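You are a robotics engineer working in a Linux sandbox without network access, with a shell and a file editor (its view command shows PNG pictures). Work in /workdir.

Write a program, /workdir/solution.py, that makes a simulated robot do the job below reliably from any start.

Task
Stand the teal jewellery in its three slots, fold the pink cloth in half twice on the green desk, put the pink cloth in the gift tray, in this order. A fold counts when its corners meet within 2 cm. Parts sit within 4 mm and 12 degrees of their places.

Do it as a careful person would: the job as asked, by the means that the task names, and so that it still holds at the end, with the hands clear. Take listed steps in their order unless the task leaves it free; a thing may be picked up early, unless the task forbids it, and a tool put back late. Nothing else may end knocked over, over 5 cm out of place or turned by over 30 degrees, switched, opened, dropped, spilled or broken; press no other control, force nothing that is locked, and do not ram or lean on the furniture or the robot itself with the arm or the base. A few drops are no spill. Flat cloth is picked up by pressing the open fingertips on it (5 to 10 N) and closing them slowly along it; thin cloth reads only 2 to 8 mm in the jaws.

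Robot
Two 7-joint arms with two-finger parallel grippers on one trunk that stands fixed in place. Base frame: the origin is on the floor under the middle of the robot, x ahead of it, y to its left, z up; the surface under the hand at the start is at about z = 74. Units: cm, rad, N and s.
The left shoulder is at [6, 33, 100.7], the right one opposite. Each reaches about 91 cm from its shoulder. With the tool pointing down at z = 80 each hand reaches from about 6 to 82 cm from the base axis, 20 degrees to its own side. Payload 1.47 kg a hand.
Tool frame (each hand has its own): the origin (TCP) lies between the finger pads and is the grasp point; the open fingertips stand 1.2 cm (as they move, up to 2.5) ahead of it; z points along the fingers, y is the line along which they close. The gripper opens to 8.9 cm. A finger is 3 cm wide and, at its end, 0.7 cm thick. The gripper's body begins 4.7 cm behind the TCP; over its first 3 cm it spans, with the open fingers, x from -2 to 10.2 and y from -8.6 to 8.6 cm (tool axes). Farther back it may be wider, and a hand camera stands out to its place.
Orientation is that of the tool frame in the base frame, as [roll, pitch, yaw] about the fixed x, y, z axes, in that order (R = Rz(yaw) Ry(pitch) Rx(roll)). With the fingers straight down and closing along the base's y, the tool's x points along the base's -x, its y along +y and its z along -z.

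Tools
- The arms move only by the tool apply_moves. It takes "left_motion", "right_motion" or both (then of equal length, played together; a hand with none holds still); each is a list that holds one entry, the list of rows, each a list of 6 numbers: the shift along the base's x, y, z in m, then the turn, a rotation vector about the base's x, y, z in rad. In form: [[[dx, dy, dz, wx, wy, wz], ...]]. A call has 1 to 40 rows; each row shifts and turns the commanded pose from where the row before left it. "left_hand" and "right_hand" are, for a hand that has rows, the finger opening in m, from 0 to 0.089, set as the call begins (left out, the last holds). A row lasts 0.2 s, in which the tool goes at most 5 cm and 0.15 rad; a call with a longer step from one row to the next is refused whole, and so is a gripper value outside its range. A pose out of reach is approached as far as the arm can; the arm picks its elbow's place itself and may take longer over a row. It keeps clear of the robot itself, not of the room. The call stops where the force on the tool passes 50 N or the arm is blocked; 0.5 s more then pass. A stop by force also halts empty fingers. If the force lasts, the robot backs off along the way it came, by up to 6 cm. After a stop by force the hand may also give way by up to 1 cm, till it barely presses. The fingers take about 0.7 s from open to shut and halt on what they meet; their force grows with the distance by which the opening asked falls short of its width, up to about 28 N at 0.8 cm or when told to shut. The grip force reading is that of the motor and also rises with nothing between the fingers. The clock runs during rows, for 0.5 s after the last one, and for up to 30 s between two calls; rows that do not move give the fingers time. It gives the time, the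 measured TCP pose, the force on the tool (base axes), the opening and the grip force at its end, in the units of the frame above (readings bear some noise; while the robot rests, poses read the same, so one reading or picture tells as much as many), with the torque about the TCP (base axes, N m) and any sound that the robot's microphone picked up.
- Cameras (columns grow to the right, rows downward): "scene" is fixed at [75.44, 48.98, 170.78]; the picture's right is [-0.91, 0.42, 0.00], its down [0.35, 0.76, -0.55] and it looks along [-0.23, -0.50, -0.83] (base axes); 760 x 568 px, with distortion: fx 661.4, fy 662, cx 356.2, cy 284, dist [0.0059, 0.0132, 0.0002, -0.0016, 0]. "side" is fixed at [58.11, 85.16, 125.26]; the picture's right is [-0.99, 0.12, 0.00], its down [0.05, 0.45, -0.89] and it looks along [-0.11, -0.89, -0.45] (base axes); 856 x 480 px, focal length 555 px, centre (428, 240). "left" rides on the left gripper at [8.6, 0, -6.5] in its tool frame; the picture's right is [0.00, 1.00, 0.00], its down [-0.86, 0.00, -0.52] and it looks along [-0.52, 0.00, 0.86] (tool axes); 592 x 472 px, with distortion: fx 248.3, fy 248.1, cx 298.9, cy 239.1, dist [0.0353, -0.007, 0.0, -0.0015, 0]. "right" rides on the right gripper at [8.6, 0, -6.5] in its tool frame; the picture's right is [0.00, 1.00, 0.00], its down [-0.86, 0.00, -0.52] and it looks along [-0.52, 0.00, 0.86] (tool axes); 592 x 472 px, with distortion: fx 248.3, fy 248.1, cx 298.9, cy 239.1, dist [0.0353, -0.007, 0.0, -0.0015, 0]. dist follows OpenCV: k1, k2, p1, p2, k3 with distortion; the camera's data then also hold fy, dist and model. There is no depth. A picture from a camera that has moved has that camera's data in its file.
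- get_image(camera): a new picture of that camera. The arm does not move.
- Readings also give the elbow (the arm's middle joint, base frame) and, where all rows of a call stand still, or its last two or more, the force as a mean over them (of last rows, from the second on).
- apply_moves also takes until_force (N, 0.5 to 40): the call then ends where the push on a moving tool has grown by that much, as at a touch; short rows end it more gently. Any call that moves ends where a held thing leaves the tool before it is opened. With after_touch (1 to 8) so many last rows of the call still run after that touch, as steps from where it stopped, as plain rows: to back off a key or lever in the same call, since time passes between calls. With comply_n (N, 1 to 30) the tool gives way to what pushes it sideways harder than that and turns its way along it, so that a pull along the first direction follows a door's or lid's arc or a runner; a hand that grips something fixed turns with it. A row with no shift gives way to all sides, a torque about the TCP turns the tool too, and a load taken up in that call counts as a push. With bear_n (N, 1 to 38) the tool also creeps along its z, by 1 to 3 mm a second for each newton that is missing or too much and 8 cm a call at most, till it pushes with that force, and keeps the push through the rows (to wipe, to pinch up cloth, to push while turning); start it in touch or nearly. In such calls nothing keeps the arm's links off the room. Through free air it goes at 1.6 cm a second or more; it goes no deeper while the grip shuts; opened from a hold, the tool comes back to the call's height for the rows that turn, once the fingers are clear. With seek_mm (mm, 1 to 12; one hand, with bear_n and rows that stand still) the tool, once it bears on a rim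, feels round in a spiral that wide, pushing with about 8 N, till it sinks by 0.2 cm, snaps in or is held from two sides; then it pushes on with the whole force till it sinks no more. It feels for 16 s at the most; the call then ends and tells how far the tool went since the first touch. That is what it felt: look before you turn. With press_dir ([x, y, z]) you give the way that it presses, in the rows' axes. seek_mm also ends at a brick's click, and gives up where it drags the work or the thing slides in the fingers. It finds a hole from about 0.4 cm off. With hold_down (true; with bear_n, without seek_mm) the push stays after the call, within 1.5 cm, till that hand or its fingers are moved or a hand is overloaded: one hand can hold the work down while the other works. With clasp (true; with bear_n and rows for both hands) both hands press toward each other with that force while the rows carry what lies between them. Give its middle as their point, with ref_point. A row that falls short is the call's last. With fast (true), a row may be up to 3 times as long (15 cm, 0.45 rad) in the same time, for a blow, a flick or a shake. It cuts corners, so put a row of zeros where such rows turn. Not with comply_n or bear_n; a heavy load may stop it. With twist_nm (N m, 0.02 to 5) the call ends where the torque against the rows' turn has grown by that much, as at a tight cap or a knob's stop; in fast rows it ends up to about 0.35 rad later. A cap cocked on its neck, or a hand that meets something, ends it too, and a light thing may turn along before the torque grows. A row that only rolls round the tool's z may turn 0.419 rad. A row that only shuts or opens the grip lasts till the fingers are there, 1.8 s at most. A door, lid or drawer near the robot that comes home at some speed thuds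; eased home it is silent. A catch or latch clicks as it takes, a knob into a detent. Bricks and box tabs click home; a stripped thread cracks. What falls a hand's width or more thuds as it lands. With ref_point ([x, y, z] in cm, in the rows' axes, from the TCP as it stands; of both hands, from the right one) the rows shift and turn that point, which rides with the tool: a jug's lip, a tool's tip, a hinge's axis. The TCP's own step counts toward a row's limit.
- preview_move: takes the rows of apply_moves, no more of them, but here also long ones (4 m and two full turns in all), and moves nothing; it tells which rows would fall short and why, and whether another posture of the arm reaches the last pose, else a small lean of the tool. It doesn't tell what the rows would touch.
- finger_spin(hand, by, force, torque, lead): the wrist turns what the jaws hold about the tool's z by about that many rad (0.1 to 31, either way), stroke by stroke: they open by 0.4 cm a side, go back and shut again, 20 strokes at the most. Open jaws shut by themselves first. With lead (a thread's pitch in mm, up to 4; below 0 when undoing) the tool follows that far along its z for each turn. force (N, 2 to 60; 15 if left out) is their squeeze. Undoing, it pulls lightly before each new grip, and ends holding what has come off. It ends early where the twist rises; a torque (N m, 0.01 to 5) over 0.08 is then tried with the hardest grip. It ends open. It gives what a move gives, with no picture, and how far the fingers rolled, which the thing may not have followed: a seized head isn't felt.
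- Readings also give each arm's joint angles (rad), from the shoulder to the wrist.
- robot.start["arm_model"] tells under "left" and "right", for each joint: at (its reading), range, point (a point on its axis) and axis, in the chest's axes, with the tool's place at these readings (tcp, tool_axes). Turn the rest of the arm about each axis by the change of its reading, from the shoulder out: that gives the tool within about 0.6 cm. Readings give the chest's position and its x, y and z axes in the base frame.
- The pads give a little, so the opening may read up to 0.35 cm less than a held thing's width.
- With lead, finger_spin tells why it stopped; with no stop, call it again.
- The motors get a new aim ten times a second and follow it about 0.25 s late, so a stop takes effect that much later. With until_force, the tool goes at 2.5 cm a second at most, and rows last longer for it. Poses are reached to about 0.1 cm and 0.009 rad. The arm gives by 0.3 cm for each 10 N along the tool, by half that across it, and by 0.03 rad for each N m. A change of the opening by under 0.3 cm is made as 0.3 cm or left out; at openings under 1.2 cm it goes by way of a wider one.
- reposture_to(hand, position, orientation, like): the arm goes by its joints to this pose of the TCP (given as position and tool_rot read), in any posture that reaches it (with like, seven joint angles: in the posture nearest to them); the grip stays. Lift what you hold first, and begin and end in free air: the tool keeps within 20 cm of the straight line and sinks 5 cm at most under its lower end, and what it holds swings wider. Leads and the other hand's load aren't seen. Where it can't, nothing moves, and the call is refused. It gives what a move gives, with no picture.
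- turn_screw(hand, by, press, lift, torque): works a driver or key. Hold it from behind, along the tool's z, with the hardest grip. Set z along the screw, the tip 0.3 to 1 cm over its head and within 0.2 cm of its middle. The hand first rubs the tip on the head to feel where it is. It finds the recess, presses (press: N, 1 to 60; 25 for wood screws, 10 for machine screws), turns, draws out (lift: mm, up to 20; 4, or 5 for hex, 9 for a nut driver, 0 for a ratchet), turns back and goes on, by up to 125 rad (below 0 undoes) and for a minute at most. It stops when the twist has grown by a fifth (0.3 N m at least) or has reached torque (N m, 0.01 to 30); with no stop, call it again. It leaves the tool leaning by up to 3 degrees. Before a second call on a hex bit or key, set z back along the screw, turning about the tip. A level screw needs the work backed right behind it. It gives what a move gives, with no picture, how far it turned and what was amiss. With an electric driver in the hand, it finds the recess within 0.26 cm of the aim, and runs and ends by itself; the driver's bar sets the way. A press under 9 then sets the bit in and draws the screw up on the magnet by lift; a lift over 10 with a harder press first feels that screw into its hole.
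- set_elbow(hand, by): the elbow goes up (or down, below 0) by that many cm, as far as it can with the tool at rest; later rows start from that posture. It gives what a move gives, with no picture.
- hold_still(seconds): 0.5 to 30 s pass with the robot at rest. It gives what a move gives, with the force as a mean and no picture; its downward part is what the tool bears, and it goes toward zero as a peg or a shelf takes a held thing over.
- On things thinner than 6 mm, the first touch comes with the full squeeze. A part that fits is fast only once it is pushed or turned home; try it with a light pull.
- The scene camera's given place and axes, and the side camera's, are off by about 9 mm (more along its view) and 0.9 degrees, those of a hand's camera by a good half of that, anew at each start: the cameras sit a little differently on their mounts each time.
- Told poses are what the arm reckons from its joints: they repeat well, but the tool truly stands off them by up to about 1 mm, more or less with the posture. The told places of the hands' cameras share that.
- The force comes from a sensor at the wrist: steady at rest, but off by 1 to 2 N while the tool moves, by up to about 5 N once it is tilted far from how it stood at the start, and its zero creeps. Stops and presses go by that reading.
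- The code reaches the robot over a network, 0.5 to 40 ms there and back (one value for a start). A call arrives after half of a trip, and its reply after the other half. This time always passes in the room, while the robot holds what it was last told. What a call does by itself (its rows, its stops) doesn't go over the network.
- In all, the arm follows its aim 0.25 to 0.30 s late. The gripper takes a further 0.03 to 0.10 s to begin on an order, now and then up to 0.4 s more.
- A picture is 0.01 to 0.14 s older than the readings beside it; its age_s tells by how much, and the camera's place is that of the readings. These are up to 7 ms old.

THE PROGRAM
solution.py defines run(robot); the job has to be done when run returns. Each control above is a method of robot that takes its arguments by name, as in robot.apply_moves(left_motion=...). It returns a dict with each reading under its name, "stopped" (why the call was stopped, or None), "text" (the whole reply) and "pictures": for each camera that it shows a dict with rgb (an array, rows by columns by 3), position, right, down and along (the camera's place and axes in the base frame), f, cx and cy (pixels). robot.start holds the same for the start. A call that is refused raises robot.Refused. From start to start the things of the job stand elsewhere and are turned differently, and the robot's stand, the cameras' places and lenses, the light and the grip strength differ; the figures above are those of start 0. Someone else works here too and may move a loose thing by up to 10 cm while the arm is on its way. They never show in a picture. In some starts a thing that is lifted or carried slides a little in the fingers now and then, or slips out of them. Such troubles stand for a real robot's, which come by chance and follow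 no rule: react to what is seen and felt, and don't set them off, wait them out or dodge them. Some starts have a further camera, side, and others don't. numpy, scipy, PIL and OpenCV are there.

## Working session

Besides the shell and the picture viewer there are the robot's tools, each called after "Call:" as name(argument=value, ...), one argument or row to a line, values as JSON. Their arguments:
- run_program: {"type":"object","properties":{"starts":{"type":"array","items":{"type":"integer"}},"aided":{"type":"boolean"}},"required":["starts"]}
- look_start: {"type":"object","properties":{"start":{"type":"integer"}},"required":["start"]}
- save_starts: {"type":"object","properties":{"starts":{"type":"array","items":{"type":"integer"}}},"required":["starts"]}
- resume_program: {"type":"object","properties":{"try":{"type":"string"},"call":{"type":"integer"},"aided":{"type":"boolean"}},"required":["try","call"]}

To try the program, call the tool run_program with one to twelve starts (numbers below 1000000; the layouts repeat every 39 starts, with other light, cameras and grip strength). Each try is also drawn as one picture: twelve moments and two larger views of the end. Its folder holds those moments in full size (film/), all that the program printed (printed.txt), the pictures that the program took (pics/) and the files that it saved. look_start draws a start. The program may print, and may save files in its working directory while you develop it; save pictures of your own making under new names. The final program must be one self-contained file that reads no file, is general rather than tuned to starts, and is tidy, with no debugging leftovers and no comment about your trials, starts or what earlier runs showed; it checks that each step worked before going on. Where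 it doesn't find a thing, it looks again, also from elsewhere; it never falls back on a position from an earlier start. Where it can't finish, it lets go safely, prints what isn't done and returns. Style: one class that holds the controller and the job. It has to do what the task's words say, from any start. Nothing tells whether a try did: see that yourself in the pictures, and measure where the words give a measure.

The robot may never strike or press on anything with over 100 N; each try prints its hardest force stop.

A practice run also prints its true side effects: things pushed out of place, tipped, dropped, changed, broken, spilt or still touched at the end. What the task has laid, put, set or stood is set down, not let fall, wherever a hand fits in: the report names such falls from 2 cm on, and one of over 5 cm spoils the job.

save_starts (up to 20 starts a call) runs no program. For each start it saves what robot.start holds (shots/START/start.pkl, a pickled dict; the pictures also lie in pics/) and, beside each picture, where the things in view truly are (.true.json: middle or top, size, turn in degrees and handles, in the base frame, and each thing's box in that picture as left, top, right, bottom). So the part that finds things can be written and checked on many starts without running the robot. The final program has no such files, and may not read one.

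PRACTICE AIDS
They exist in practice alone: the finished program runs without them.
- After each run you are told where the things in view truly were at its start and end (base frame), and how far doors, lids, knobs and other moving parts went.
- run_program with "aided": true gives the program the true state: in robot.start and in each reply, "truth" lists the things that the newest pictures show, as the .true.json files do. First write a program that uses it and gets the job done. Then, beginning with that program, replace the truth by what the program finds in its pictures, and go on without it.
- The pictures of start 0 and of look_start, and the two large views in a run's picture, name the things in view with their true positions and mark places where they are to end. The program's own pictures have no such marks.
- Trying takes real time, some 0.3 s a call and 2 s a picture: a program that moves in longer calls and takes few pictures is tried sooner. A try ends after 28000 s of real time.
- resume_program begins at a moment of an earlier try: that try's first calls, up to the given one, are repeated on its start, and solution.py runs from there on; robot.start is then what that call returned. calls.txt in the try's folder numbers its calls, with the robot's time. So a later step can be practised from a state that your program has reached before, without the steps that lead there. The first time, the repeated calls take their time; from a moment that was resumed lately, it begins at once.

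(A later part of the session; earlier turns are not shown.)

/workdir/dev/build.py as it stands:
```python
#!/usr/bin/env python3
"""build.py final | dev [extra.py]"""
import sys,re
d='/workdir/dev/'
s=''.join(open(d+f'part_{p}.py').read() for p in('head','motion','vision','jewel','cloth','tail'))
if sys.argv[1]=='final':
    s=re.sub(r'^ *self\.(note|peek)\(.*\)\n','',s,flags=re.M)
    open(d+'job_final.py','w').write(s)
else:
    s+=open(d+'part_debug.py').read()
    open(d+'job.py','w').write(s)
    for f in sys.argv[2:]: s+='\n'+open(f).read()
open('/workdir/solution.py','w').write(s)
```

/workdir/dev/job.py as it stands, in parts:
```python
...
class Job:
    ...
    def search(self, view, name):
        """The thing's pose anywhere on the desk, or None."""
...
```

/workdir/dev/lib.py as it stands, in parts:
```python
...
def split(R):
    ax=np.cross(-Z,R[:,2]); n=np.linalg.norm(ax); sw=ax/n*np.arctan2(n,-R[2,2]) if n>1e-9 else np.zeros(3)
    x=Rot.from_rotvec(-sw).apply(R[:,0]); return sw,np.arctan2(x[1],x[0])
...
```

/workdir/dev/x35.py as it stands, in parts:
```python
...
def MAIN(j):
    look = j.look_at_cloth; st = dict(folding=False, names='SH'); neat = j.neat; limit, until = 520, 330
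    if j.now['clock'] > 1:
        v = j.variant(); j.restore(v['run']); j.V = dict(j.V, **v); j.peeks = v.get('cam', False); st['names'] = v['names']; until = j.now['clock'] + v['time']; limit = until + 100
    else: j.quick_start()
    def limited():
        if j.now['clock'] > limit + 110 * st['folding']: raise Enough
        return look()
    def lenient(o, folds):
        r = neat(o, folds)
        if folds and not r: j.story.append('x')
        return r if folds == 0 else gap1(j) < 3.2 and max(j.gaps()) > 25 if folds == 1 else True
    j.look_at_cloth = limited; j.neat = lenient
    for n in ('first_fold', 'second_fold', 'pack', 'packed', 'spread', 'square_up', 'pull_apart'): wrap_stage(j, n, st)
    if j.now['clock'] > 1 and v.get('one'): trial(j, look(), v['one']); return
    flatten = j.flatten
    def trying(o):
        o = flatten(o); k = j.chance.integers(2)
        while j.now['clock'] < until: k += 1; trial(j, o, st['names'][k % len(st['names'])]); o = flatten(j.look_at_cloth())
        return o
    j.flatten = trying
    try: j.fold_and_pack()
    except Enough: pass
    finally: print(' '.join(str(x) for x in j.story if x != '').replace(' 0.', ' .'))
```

```bash
cd /workdir; sed -i "s/    if j.now\['clock'\] > 1 and v.get('one')/    if v.get('one')/; s/limit, until = 520, 330/limit, until, v = 540, 320, {}/" dev/x35.py; python3 dev/build.py dev dev/x35.py; python3 -m py_compile solution.py; python3 -m pyflakes solution.py 2>&1 | head -5; grep -n "limit, until" -A4 dev/x35.py | head -8; grep -h "^   " runs/119_start481/log.txt | sed 's/ q \[.*\]//' | tail -22 | cut -c1-110
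```

```text
python3.13: No module named pyflakes
31:    look = j.look_at_cloth; st = dict(folding=False, names='SH'); neat = j.neat; limit, until, v = 540, 320, {}
32-    if j.now['clock'] > 1:
33-        v = j.variant(); j.restore(v['run']); j.V = dict(j.V, **v); j.peeks = v.get('cam', False); st['names'] = v['names']; until = j.now['clock'] + v['time']; limit = until + 100
34-    else: j.quick_start()
35-    def limited():
     11.6 #7 repos r n0 [ 31.96 -32.01 104.97] F [ 0.3 -0.1 -0.3] w 8.87 0.0 
     14.4 #9 apply l n9 [ 58.46  16.53 104.52] F [ 0.1 -0.3  0. ] w 8.87 0.1 
     14.4 #9 apply r n9 [ 58.56 -27.47 104.53] F [ 0.2  0.  -0.2] w 8.87 0.0 
     19.7 #12 apply l n13 [62.65 22.09 92.98] F [ 0.   0.  -0.1] w 8.87 0.1 
     19.7 #12 apply r n13 [ 65.71 -38.42  92.95] F [ 0.  -0.1 -0.1] w 8.87 0.1 
     25.0 #15 apply l n23 [62.68 22.04 93.01] F [-0.1 -0.2 -0.2] w 8.87 0.0 
     25.0 #15 apply r n23 [ 65.69 -38.43  92.94] F [0.1 0.2 0. ] w 8.87 0.0 
     32.2 #18 apply l n13 [ 33.85  39.98 103.88] F [ 0.1 -0.1 -0.2] w 8.87 0.0 
     33.1 #19 apply r n1 [ 65.69 -38.43  92.96] F [0.1 0.1 0. ] w 8.87 0.2 
     36.7 #20 apply r n14 [57.63 12.33 88.53] F [-0.2  0.1  0. ] w 8.87 0.1 
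     39.2 #23 apply r n4 [59.46 15.03 80.  ] F [0.  0.  0.3] w 8.87 0.1 
     41.2 #24 apply r n7 [59.41 15.01 76.87] F [-0.1 -0.1  0. ] w 8.87 0.1 
     42.8 #25 apply r n3 [59.29 14.95 76.86] F [-2.  -1.7  3.6] w 5.99 27.1 
     46.5 #26 apply r n15 [ 56.06 -15.08  77.72] F [ 0.5 -0.6 -2.2] w 5.99 26.5 
     48.1 #27 apply r n4 [ 56.01 -15.13  76.86] F [-0.3 -0.2 -1.4] w 5.99 26.7 stopped in row 4 (right hand): 
     49.4 #28 apply r n3 [ 56.02 -15.13  76.85] F [0. 0. 0.] w 8.84 0.1 
     51.0 #29 apply r n4 [ 56.06 -15.09  84.83] F [ 0.  -0.1 -0.2] w 8.84 0.1 
     52.7 #30 apply r n6 [ 63.43 -15.31  97.99] F [0.2 0.1 0. ] w 8.84 0.2 
    try: MAIN(job)
         ~~~~^^^^^
    if j.now['clock'] > 1 and v.get('one'): trial(j, look(), v['one']); return
                              ^
```

Call:
run_program(
  starts=[469,471,483,486,491,492,464,477,481,479,495,473],
  aided=true,
)

```text
start 469: the program ran to its end; ended at 460 s after 259 calls; force stops 0; side effects: none; picture: runs/120_start469/film.png
truly, at the start (base frame, cm): blue gift tray middle [66.0, -23.7, 75.4], turned -151.0 degrees; teal resin bangle middle [55.3, 16.2, 78.2], turned 66.0 degrees; teal resin ring middle [52.3, 9.4, 76.5], turned 66.0 degrees; teal resin pendant middle [50.1, 4.6, 76.7], turned 66.0 degrees; pink cloth middle [68.4, 13.4, 75.8], its own corners [[69.6, 4.0, 74.1], [63.6, 10.7, 74.1], [71.7, 24.5, 74.1], [71.1, 21.0, 76.0]], 18% lying open; green desk top [64.9, -11.2, 74.0], turned -90.0 degrees; gift tray top [64.2, -20.5, 74.4], turned -151.0 degrees; jewellery rest middle [53.2, 11.4, 75.0], turned -114.0 degrees
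truly, at the end (base frame, cm): blue gift tray middle [66.0, -23.7, 75.4], turned -151.0 degrees; teal resin bangle middle [45.5, -23.3, 78.2], turned 95.0 degrees; teal resin ring middle [46.2, -31.2, 76.5], turned 95.0 degrees; teal resin pendant middle [46.7, -36.5, 76.7], turned 95.0 degrees; pink cloth middle [63.7, -19.3, 74.8], its own corners [[53.4, -15.9, 74.5], [56.2, -14.6, 74.9], [55.8, -14.0, 74.5], [55.8, -15.1, 74.6]], 27% lying open; green desk top [64.9, -11.2, 74.0], turned -90.0 degrees; gift tray top [64.2, -20.5, 74.4], turned -151.0 degrees; jewellery rest middle [46.0, -29.1, 75.0], turned -85.0 degrees
truly, parts that move: door lever turns from 0 (shut) to 40 (open) degrees: -0 at the start, -0 to -0 on the way, -0 at the end
0.17 .57 .89 .95 .99 1.0 s0.6 S0.2 .89 .99 1.0 s0.5 F1H=0.9 .51 F2=2.8 .24 x P=3.1 .28 x |

start 471: the program ran to its end; ended at 567 s after 338 calls; force stops 0; side effects: none; picture: runs/120_start471/film.png
truly, at the start (base frame, cm): blue gift tray middle [50.3, -32.3, 75.4], turned -14.0 degrees; teal resin bangle middle [37.0, 15.5, 78.2], turned 96.0 degrees; teal resin ring middle [37.7, 8.1, 76.5], turned 96.0 degrees; teal resin pendant middle [38.2, 2.8, 76.7], turned 96.0 degrees; pink cloth middle [61.0, 11.0, 75.7], its own corners [[67.9, 5.0, 74.1], [58.1, 7.6, 74.1], [59.4, 23.1, 75.2], [66.7, 21.3, 74.1]], 27% lying open; green desk top [54.9, -11.2, 74.0], turned -90.0 degrees; gift tray top [49.5, -35.9, 74.4], turned -14.0 degrees; jewellery rest middle [37.5, 10.3, 75.0], turned -84.0 degrees
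truly, at the end (base frame, cm): blue gift tray middle [50.3, -32.3, 75.4], turned -14.0 degrees; teal resin bangle middle [66.9, -35.8, 78.2], turned 80.0 degrees; teal resin ring middle [65.6, -43.2, 76.5], turned 80.0 degrees; teal resin pendant middle [64.7, -48.4, 76.7], turned 81.0 degrees; pink cloth middle [49.0, 6.9, 74.2], its own corners [[35.1, 22.1, 74.1], [64.0, 20.0, 74.5], [62.4, -8.2, 74.1], [34.1, -7.1, 74.1]], 96% lying open; green desk top [54.9, -11.2, 74.0], turned -90.0 degrees; gift tray top [49.5, -35.9, 74.4], turned -14.0 degrees; jewellery rest middle [66.0, -41.1, 75.0], turned -100.0 degrees; door lever middle [82.2, 51.2, 102.1], turned to -0.0 degrees (shut 0.0, open 40.0)
truly, parts that move: door lever turns from 0 (shut) to 40 (open) degrees: -0 at the start, -0 to -0 on the way, -0 at the end
0.26 .51 .24 .31 .57 .61 .94 .97 .98 .98 .98 .98 s2.0 .99 1.0 .99 .99 .99 .99 s-1.6

start 483: the program ran to its end; ended at 459 s after 249 calls; force stops 0; side effects: none; picture: runs/120_start483/film.png
truly, at the start (base frame, cm): blue gift tray middle [57.6, -24.9, 75.4], turned -89.0 degrees; teal resin bangle middle [39.3, 26.8, 78.2], turned 103.0 degrees; teal resin ring middle [40.9, 19.6, 76.5], turned 103.0 degrees; teal resin pendant middle [42.1, 14.4, 76.7], turned 103.0 degrees; pink cloth middle [57.7, 21.4, 75.7], its own corners [[57.8, 10.5, 74.1], [52.5, 20.3, 74.1], [64.8, 32.0, 76.3], [60.4, 28.7, 74.7]], 21% lying open; green desk top [54.9, -6.2, 74.0], turned -90.0 degrees; gift tray top [53.9, -24.9, 74.4], turned -89.0 degrees; jewellery rest middle [40.5, 21.7, 75.0], turned -77.0 degrees
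truly, at the end (base frame, cm): blue gift tray middle [57.6, -24.9, 75.4], turned -89.0 degrees; teal resin bangle middle [36.1, -17.4, 78.2], turned 88.0 degrees; teal resin ring middle [35.9, -24.8, 76.5], turned 88.0 degrees; teal resin pendant middle [35.7, -30.1, 76.7], turned 88.0 degrees; pink cloth middle [55.0, -25.5, 74.8], its own corners [[63.0, -19.5, 74.7], [63.1, -19.9, 74.7], [61.5, -18.1, 74.9], [62.0, -19.7, 74.5]], 26% lying open; green desk top [54.9, -6.2, 74.0], turned -90.0 degrees; gift tray top [53.9, -25.0, 74.4], turned -89.0 degrees; jewellery rest middle [36.0, -22.6, 75.0], turned -92.0 degrees
truly, parts that move: door lever turns from 0 (shut) to 40 (open) degrees: -0 at the start, -0 to -0 on the way, -0 at the end
0.19 .22 .54 .67 .69 .96 .99 .99 s0.2 F1H=0.7 .5 F2=2.3 .23 x P=2.4 .26 x |

start 486: the program ran to its end; ended at 574 s after 322 calls; force stops 0; side effects: none; picture: runs/120_start486/film.png
truly, at the start (base frame, cm): blue gift tray middle [63.5, -18.6, 75.4], turned -112.0 degrees; teal resin bangle middle [50.3, 20.6, 78.2], turned 83.0 degrees; teal resin ring middle [49.4, 13.2, 76.5], turned 83.0 degrees; teal resin pendant middle [48.7, 8.0, 76.7], turned 83.0 degrees; pink cloth middle [69.9, 17.9, 75.6], its own corners [[77.4, 7.6, 74.1], [66.5, 13.7, 74.1], [73.4, 28.1, 74.1], [65.1, 25.0, 76.4]], 26% lying open; green desk top [64.9, -6.2, 74.0], turned -90.0 degrees; gift tray top [60.1, -17.2, 74.4], turned -112.0 degrees; jewellery rest middle [49.6, 15.4, 75.0], turned -97.0 degrees
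truly, at the end (base frame, cm): blue gift tray middle [63.5, -18.6, 75.4], turned -112.0 degrees; teal resin bangle middle [46.8, -32.2, 78.2], turned 82.0 degrees; teal resin ring middle [45.8, -40.0, 76.5], turned 82.0 degrees; teal resin pendant middle [45.1, -45.2, 76.7], turned 82.0 degrees; pink cloth middle [59.7, 16.7, 74.2], its own corners [[75.4, 4.4, 74.9], [71.2, 31.3, 74.1], [43.7, 30.0, 74.1], [47.0, 0.8, 74.1]], 98% lying open; green desk top [64.9, -6.2, 74.0], turned -90.0 degrees; gift tray top [60.1, -17.2, 74.4], turned -112.0 degrees; door lever middle [92.2, 56.2, 102.1], turned to -0.0 degrees (shut 0.0, open 40.0)
truly, parts that move: door lever turns from 0 (shut) to 40 (open) degrees: -0 at the start, -0 to -0 on the way, -0 at the end
0.24 .56 .76 .26 .33 .62 .94 .96 s-1.3 .98 .99 .98 .98 .98 .98 s-1.6

start 491: the program ran to its end; ended at 461 s after 257 calls; force stops 0; side effects: none; picture: runs/120_start491/film.png
truly, at the start (base frame, cm): blue gift tray middle [60.0, -20.7, 75.4], turned 90.0 degrees; teal resin bangle middle [43.8, 19.0, 78.2], turned 95.0 degrees; teal resin ring middle [44.4, 11.6, 76.5], turned 95.0 degrees; teal resin pendant middle [44.8, 6.3, 76.7], turned 95.0 degrees; pink cloth middle [62.6, 13.8, 75.7], its own corners [[65.6, 4.1, 74.1], [57.3, 11.2, 74.2], [65.5, 25.7, 74.1], [63.1, 23.6, 76.5]], 22% lying open; green desk top [59.9, -6.2, 74.0], turned -90.0 degrees; gift tray top [63.7, -20.7, 74.4], turned 90.0 degrees; jewellery rest middle [44.2, 13.8, 75.0], turned -85.0 degrees
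truly, at the end (base frame, cm): blue gift tray middle [59.9, -21.2, 75.4], turned 89.0 degrees; teal resin bangle middle [41.7, -36.6, 78.2], turned 155.0 degrees; teal resin ring middle [48.7, -40.0, 76.5], turned 155.0 degrees; teal resin pendant middle [53.4, -42.3, 76.7], turned 155.0 degrees; pink cloth middle [64.8, -21.2, 74.9], its own corners [[72.9, -14.2, 75.0], [72.7, -16.8, 74.5], [72.6, -15.7, 75.0], [72.7, -15.7, 74.6]], 27% lying open; green desk top [59.9, -6.2, 74.0], turned -90.0 degrees; gift tray top [63.6, -21.2, 74.4], turned 89.0 degrees; jewellery rest middle [46.9, -39.1, 75.0], turned -25.0 degrees
0.2 .57 .99 .99 s0.0 H0.3 .8 1.0 .99 s-0.2 S0.3 .88 1.0 1.0 s-0.2 F1S=0.3 .48 F2=2.3 .24 x P=2.6 .29 x |

start 492: the program ran to its end; ended at 485 s after 272 calls; force stops 0; side effects: none; picture: runs/120_start492/film.png
truly, at the start (base frame, cm): blue gift tray middle [60.5, -39.5, 75.4], turned 18.0 degrees; teal resin bangle middle [42.6, 9.2, 78.2], turned 124.0 degrees; teal resin ring middle [46.7, 3.1, 76.5], turned 124.0 degrees; teal resin pendant middle [49.7, -1.3, 76.7], turned 124.0 degrees; pink cloth middle [64.7, 2.7, 75.5], its own corners [[70.2, -6.0, 74.1], [60.1, -1.4, 74.1], [66.4, 15.5, 74.1], [68.8, 13.3, 74.1]], 27% lying open; green desk top [59.9, -16.2, 74.0], turned -90.0 degrees; gift tray top [61.7, -43.0, 74.4], turned 18.0 degrees; jewellery rest middle [45.5, 4.9, 75.0], turned -56.0 degrees
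truly, at the end (base frame, cm): blue gift tray middle [60.5, -39.5, 75.4], turned 18.0 degrees; teal resin bangle middle [40.6, -33.5, 78.2], turned 94.0 degrees; teal resin ring middle [41.1, -40.8, 76.5], turned 94.0 degrees; teal resin pendant middle [41.8, -46.3, 76.7], turned 94.0 degrees; pink cloth middle [61.4, -41.6, 74.9], its own corners [[51.0, -37.4, 74.8], [53.9, -36.5, 74.8], [54.6, -34.9, 75.0], [54.5, -36.1, 74.6]], 28% lying open; green desk top [59.9, -16.2, 74.0], turned -90.0 degrees; gift tray top [61.7, -43.0, 74.4], turned 18.0 degrees; jewellery rest middle [41.0, -38.8, 75.0], turned -86.0 degrees
truly, parts that move: door lever turns from 0 (shut) to 40 (open) degrees: -0 at the start, -0 to -0 on the way, -0 at the end
0.25 .75 .95 .97 .98 .71 s0.5 .95 .99 1.0 1.0 1.0 s0.3 F1H=1.3 .51 F2=1.5 .24 x P=4.4 .28 x |

start 464: the program ran to its end; ended at 504 s after 276 calls; force stops 0; side effects: none; picture: runs/120_start464/film.png
truly, at the start (base frame, cm): blue gift tray middle [71.8, -16.5, 75.4], turned 21.0 degrees; teal resin bangle middle [55.2, 23.2, 78.2], turned 118.0 degrees; teal resin ring middle [58.7, 16.7, 76.5], turned 118.0 degrees; teal resin pendant middle [61.2, 12.0, 76.7], turned 118.0 degrees; pink cloth middle [72.9, 22.3, 75.9], its own corners [[76.3, 13.0, 74.1], [68.0, 20.2, 74.1], [75.6, 33.9, 74.1], [73.7, 31.6, 77.1]], 22% lying open; green desk top [69.9, -6.2, 74.0], turned -90.0 degrees; gift tray top [73.1, -20.0, 74.4], turned 21.0 degrees; jewellery rest middle [57.7, 18.6, 75.0], turned -62.0 degrees
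truly, at the end (base frame, cm): blue gift tray middle [71.8, -16.5, 75.4], turned 21.0 degrees; teal resin bangle middle [51.4, -18.1, 78.2], turned 119.0 degrees; teal resin ring middle [54.8, -24.5, 76.5], turned 119.0 degrees; teal resin pendant middle [57.6, -29.2, 76.7], turned 117.0 degrees; pink cloth middle [74.8, -22.7, 75.2], its own corners [[71.8, -30.6, 75.3], [72.5, -30.9, 77.1], [73.5, -30.5, 77.5], [71.8, -31.0, 75.6]], 26% lying open; green desk top [69.9, -6.2, 74.0], turned -90.0 degrees; gift tray top [73.1, -20.0, 74.4], turned 21.0 degrees; jewellery rest middle [53.9, -22.7, 75.0], turned -61.0 degrees
truly, parts that move: door lever turns from 0 (shut) to 40 (open) degrees: -0 at the start, -0 to -0 on the way, -0 at the end
0.2 .75 .87 .91 s-2.8 .91 .93 s2.1 .89 .9 s-2.2 .99 .99 .99 s0.4 F1H=1.6 .49 F2=3.3 .23 x P=1.8 .26 x |

start 477: the program ran to its end; ended at 582 s after 308 calls; force stops 0; side effects: none; picture: runs/120_start477/film.png
truly, at the start (base frame, cm): blue gift tray middle [73.8, -28.4, 75.4], turned 50.0 degrees; teal resin bangle middle [55.8, 21.9, 78.2], turned 89.0 degrees; teal resin ring middle [55.7, 14.5, 76.5], turned 89.0 degrees; teal resin pendant middle [55.7, 9.2, 76.7], turned 89.0 degrees; pink cloth middle [76.6, 14.3, 75.8], its own corners [[83.7, 7.4, 74.1], [74.1, 12.8, 74.2], [75.2, 26.1, 74.1], [84.8, 22.6, 74.1]], 24% lying open; green desk top [74.9, -1.2, 74.0], turned -90.0 degrees; gift tray top [76.6, -30.8, 74.4], turned 50.0 degrees; jewellery rest middle [55.8, 16.7, 75.0], turned -91.0 degrees
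truly, at the end (base frame, cm): blue gift tray middle [73.8, -28.4, 75.4], turned 50.0 degrees; teal resin bangle middle [67.6, -4.2, 78.2], turned 0.0 degrees; teal resin ring middle [60.0, -4.2, 76.5], turned -1.0 degrees; teal resin pendant middle [54.5, -4.1, 76.7], turned 0.0 degrees; pink cloth middle [65.6, 25.4, 74.3], its own corners [[51.9, 38.5, 74.1], [78.9, 38.6, 74.1], [77.7, 10.9, 75.4], [50.9, 12.2, 74.6]], 92% lying open; green desk top [74.9, -1.2, 74.0], turned -90.0 degrees; gift tray top [76.6, -30.8, 74.4], turned 50.0 degrees; jewellery rest middle [62.0, -4.2, 75.0], turned 179.0 degrees
truly, parts that move: door lever turns from 0 (shut) to 40 (open) degrees: -0 at the start, -0 to -0 on the way, -0 at the end
0.23 .17 .2 .36 .38 .56 .77 .95 .95 .95 .95 .95 .95 s0.9 .55 .74

start 481: the program ran to its end; ended at 571 s after 320 calls; force stops 0; side effects: none; picture: runs/120_start481/film.png
truly, at the start (base frame, cm): blue gift tray middle [65.6, -38.8, 75.4], turned 0.0 degrees; teal resin bangle middle [66.0, 25.8, 78.2], turned 58.0 degrees; teal resin ring middle [62.1, 19.5, 76.5], turned 58.0 degrees; teal resin pendant middle [59.3, 15.0, 76.7], turned 58.0 degrees; pink cloth middle [74.1, 12.8, 75.6], its own corners [[75.5, 2.4, 74.1], [68.8, 10.1, 74.1], [80.5, 24.0, 74.1], [72.9, 20.6, 75.8]], 23% lying open; green desk top [74.9, -6.2, 74.0], turned -90.0 degrees; gift tray top [65.6, -42.5, 74.4], turned 0.0 degrees; jewellery rest middle [63.3, 21.4, 75.0], turned -122.0 degrees
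truly, at the end (base frame, cm): blue gift tray middle [65.6, -38.8, 75.4], turned 0.0 degrees; teal resin bangle middle [69.3, -15.3, 78.2], turned -1.0 degrees; teal resin ring middle [61.3, -15.2, 76.5], turned -1.0 degrees; teal resin pendant middle [56.2, -15.1, 76.7], turned -1.0 degrees; pink cloth middle [65.8, 21.5, 75.0], its own corners [[75.5, 16.1, 74.1], [77.1, 13.3, 74.1], [56.2, 25.5, 74.1], [57.5, 23.3, 74.2]], 35% lying open; green desk top [74.9, -6.2, 74.0], turned -90.0 degrees; gift tray top [65.6, -42.5, 74.4], turned 0.0 degrees
truly, parts that move: door lever turns from 0 (shut) to 40 (open) degrees: -0 at the start, -0 to -0 on the way, -0 at the end
0.24 .44 .47 .77 .9 .92 s-4.2 .93 .97 .96 .97 .98 s0.7 F1S=1.4 .49 x F2=3.4 .22 x P=4.3 .28 x | .21 .29 .29

start 479: the program ran to its end; ended at 504 s after 277 calls; force stops 0; side effects: none; picture: runs/120_start479/film.png
truly, at the start (base frame, cm): blue gift tray middle [52.9, -24.8, 75.4], turned -137.0 degrees; teal resin bangle middle [43.0, 14.8, 78.2], turned 88.0 degrees; teal resin ring middle [42.8, 7.4, 76.5], turned 88.0 degrees; teal resin pendant middle [42.6, 2.1, 76.7], turned 88.0 degrees; pink cloth middle [56.4, 11.7, 76.0], its own corners [[62.9, 4.3, 74.1], [53.4, 9.0, 74.2], [58.7, 21.4, 74.1], [53.5, 20.6, 76.4]], 18% lying open; green desk top [49.9, -6.2, 74.0], turned -90.0 degrees; gift tray top [50.4, -22.0, 74.4], turned -137.0 degrees; jewellery rest middle [42.8, 9.5, 75.0], turned -92.0 degrees
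truly, at the end (base frame, cm): blue gift tray middle [52.9, -24.8, 75.4], turned -137.0 degrees; teal resin bangle middle [29.7, -17.2, 78.2], turned 88.0 degrees; teal resin ring middle [29.5, -24.9, 76.5], turned 88.0 degrees; teal resin pendant middle [29.3, -30.2, 76.7], turned 88.0 degrees; pink cloth middle [51.2, -22.5, 75.0], its own corners [[50.6, -32.6, 74.5], [52.5, -31.3, 74.5], [52.6, -32.5, 74.6], [52.8, -32.2, 74.5]], 26% lying open; green desk top [49.9, -6.2, 74.0], turned -90.0 degrees; gift tray top [50.4, -22.0, 74.4], turned -137.0 degrees; jewellery rest middle [29.5, -22.9, 75.0], turned -92.0 degrees
truly, parts that move: door lever turns from 0 (shut) to 40 (open) degrees: -0 at the start, -0 to -0 on the way, -0 at the end
0.16 .58 .92 .95 1.0 s0.2 S0.4 .89 .99 s0.0 H0.3 .77 .99 1.01 s0.3 F1H=1.9 .51 F2=2.3 .24 x P=2.3 .26 x |

start 495: the program ran to its end; ended at 501 s after 260 calls; force stops 0; side effects: none; picture: runs/120_start495/film.png
truly, at the start (base frame, cm): blue gift tray middle [44.6, -28.1, 75.4], turned -8.0 degrees; teal resin bangle middle [34.0, 20.0, 78.2], turned 107.0 degrees; teal resin ring middle [36.3, 12.9, 76.5], turned 107.0 degrees; teal resin pendant middle [37.9, 7.9, 76.7], turned 107.0 degrees; pink cloth middle [54.7, 21.5, 75.9], its own corners [[62.9, 13.9, 74.1], [52.4, 17.6, 74.1], [53.6, 31.9, 74.1], [49.7, 29.0, 76.9]], 20% lying open; green desk top [49.9, -6.2, 74.0], turned -90.0 degrees; gift tray top [44.0, -31.8, 74.4], turned -8.0 degrees; jewellery rest middle [35.6, 15.0, 75.0], turned -73.0 degrees
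truly, at the end (base frame, cm): blue gift tray middle [44.6, -28.1, 75.4], turned -8.0 degrees; teal resin bangle middle [62.3, -28.9, 78.2], turned 77.0 degrees; teal resin ring middle [60.6, -36.5, 76.5], turned 77.0 degrees; teal resin pendant middle [59.4, -41.7, 76.7], turned 77.0 degrees; pink cloth middle [44.2, -30.4, 75.0], its own corners [[40.4, -21.8, 74.5], [40.1, -22.8, 74.5], [39.3, -21.1, 75.0], [39.7, -22.8, 75.0]], 26% lying open; green desk top [49.9, -6.2, 74.0], turned -90.0 degrees; gift tray top [44.0, -31.8, 74.4], turned -8.0 degrees; jewellery rest middle [61.1, -34.6, 75.0], turned -103.0 degrees
truly, parts that move: door lever turns from 0 (shut) to 40 (open) degrees: -0 at the start, -0 to -0 on the way, -0 at the end
0.17 .53 .87 .9 .88 .88 s0.6 .87 1.0 1.0 s0.1 F1S=0.5 .5 F2=1.5 .23 x P=1.9 .27 x |

start 473: the program ran to its end; ended at 464 s after 263 calls; force stops 0; side effects: none; picture: runs/120_start473/film.png
truly, at the start (base frame, cm): blue gift tray middle [66.2, -60.1, 75.4], turned 92.0 degrees; teal resin bangle middle [48.0, 9.7, 78.2], turned 124.0 degrees; teal resin ring middle [52.2, 3.5, 76.5], turned 124.0 degrees; teal resin pendant middle [55.1, -0.9, 76.7], turned 124.0 degrees; pink cloth middle [70.9, 4.3, 76.0], its own corners [[71.6, -5.4, 74.1], [65.2, 2.2, 74.1], [75.2, 13.6, 74.1], [70.5, 11.5, 76.1]], 19% lying open; green desk top [64.9, -21.2, 74.0], turned -90.0 degrees; gift tray top [69.9, -60.0, 74.4], turned 92.0 degrees; jewellery rest middle [50.9, 5.3, 75.0], turned -56.0 degrees
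truly, at the end (base frame, cm): blue gift tray middle [66.2, -60.1, 75.4], turned 92.0 degrees; teal resin bangle middle [46.9, -30.4, 78.2], turned -177.0 degrees; teal resin ring middle [54.3, -30.0, 76.5], turned -176.0 degrees; teal resin pendant middle [59.6, -29.7, 76.7], turned -176.0 degrees; pink cloth middle [71.3, -59.8, 75.0], its own corners [[78.9, -66.4, 74.5], [79.2, -64.8, 74.8], [80.0, -63.7, 76.2], [78.7, -64.6, 74.6]], 27% lying open; green desk top [64.9, -21.2, 74.0], turned -90.0 degrees; gift tray top [69.9, -60.0, 74.4], turned 92.0 degrees; jewellery rest middle [52.1, -30.1, 75.0], turned 4.0 degrees
truly, parts that move: door lever turns from 0 (shut) to 40 (open) degrees: -0 at the start, -0 to -0 on the way, -0 at the end; second window handle turns from 0 (shut) to 90 (open) degrees: 0 at the start, 0 to 0 on the way, 0 at the end
0.16 .5 .73 .97 .98 .98 .98 .99 .99 s-0.1 H0.2 .78 .98 .99 s-0.2 F1S=1.3 .48 F2=4.3 .25 x P=2.9
 name, 'end', r if isinstance(r, (bool, np.bool_)) else '', rel(j), *shape(j))
                                                                      ~^^^^^^^^^
  File "solution.py", line 1508, in packed
    self.locate("tray", "right")
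    ~~~~~~~~~~~^^^^^^^^^^^^^^^^^
  File "solution.py", line 536, in locate
    raise RuntimeError(f"the {name} was not found")
RuntimeError: the tray was not found
```

```bash
cd /workdir; grep "TRIAL\|Error" runs/120_*/log.txt | sed 's/runs.120_start//; s/.log.txt: */ /; s/#[0-9]* TRIAL//; s/  */ /g; s/\[ /[/g; s/ \]/]/g' | cut -c1-200; cat > dev/rock.py <<'E'
import re,glob,sys,numpy as np
A=[];B=[]
for f in glob.glob(f'runs/{sys.argv[1]}_*/log.txt'):
    L=[l for l in open(f) if ' rock ' in l]
    for i,l in enumerate(L):
        if 'end' in l:
            g=lambda x:[float(y) for y in re.search(r'\[(.*)\]',x)[1].split()]
            A+=g(L[i-3]);B+=g(l)
print(len(A),'rock before',np.mean(A).round(3),np.std(A).round(3),'after',np.mean(B).round(3),np.std(B).round(3))
E
python3 dev/rock.py 120 2>&1 | head -1
```

```text
469 282.6 S diff [-0.1 0.2] e [0.1 0.2] take [1.9 1.4 -1.8 -2.3] w [0.2 0.2] G [28.3 28.2] 2
473 276.6 H diff [0.2 0.2] e [-0.1 -0.] take [3.6 3.6 -3.4 -3.3] w [0.27 0.21] G [21.6 20.8] 2
473 raise RuntimeError(f"the {name} was not found")
473 RuntimeError: the tray was not found
479 253.5 S diff [0.4 -0.4] e [0.1 0.] take [2.3 1.7 -2.1 -2.1] w [0.2 0.24] G [27.7 5.6] 2
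479 312.1 H diff [0.3 -0.3] e [0.1 -0.1] take [3.7 3.4 -3.6 -3.5] w [0.2 0.2] G [22.9 25.1] 2
491 211.4 H diff [-0.3 -0.1] e [-0.1 -0.1] take [3.4 3.6 -3.6 -3.4] w [0.19 0.24] G [14.8 20.4] 2
491 293.6 S diff [-0.2 -0.3] e [0.1 -0.1] take [1.8 2. -2.3 -2.1] w [0.19 0.24] G [28.2 5.3] 2
195 rock before 0.015 0.128 after -0.005 0.065
```

```bash
cd /workdir; ls dev | tr '\n' ' '; ls runs | tail -15; wc -l dev/part_*.py
```

```text
__pycache__ arms.pkl ba022.pkl build.py cam.py colstat.py crop.py hang.py jaws.py job.py jw.py kin.py lg.sh lib.py m.py montage.py off.py old_cloth_033.py old_cloth_058.py old_cloth_060.py old_cloth_062.py old_cloth_075.py old_cloth_079.py old_cloth_090.py old_cloth_103.py old_cloth_115.py part_cloth.py part_debug.py part_head.py part_jewel.py part_motion.py part_tail.py part_vision.py peeks.py pk.py pk2.py reach.py rock.py rows.py seg.py snaps.py t10.py t2.py t3.py t4.py t5.py t6.py t7.py t8.py t9.py t_ba.py t_c1.py t_crop.py t_dry.py t_f1.py t_f1c.py t_f2.py t_f2b.py t_feat.py t_fit.py t_fit2.py t_fold.py t_geo.py t_hid.py t_match.py t_mesh.py t_occ.py t_off.py t_off2.py t_out.py t_pack.py t_pairs.py t_pairs2.py t_plan.py t_plan2.py t_room.py t_sq.py t_tips.py t_why.py top.py tops.py truth.py variants.json vis.py x1.py x10.py x11.py x12.py x13.py x14.py x15.py x16.py x17.py x18.py x19.py x2.py x20.py x21.py x22.py x23.py x24.py x25.py x26.py x27.py x28.py x29.py x3.py x30.py x31.py x32.py x33.py x34.py x35.py x36.py x4.py x5.py x6.py x7.py x8.py x9.py 119_start491
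119_start492
119_start495
120_start464
120_start469
120_start471
120_start473
120_start477
120_start479
120_start481
120_start483
120_start486
120_start491
120_start492
120_start495
  526 dev/part_cloth.py
   84 dev/part_debug.py
  177 dev/part_head.py
  443 dev/part_jewel.py
  144 dev/part_motion.py
   35 dev/part_tail.py
  244 dev/part_vision.py
 1653 total
```

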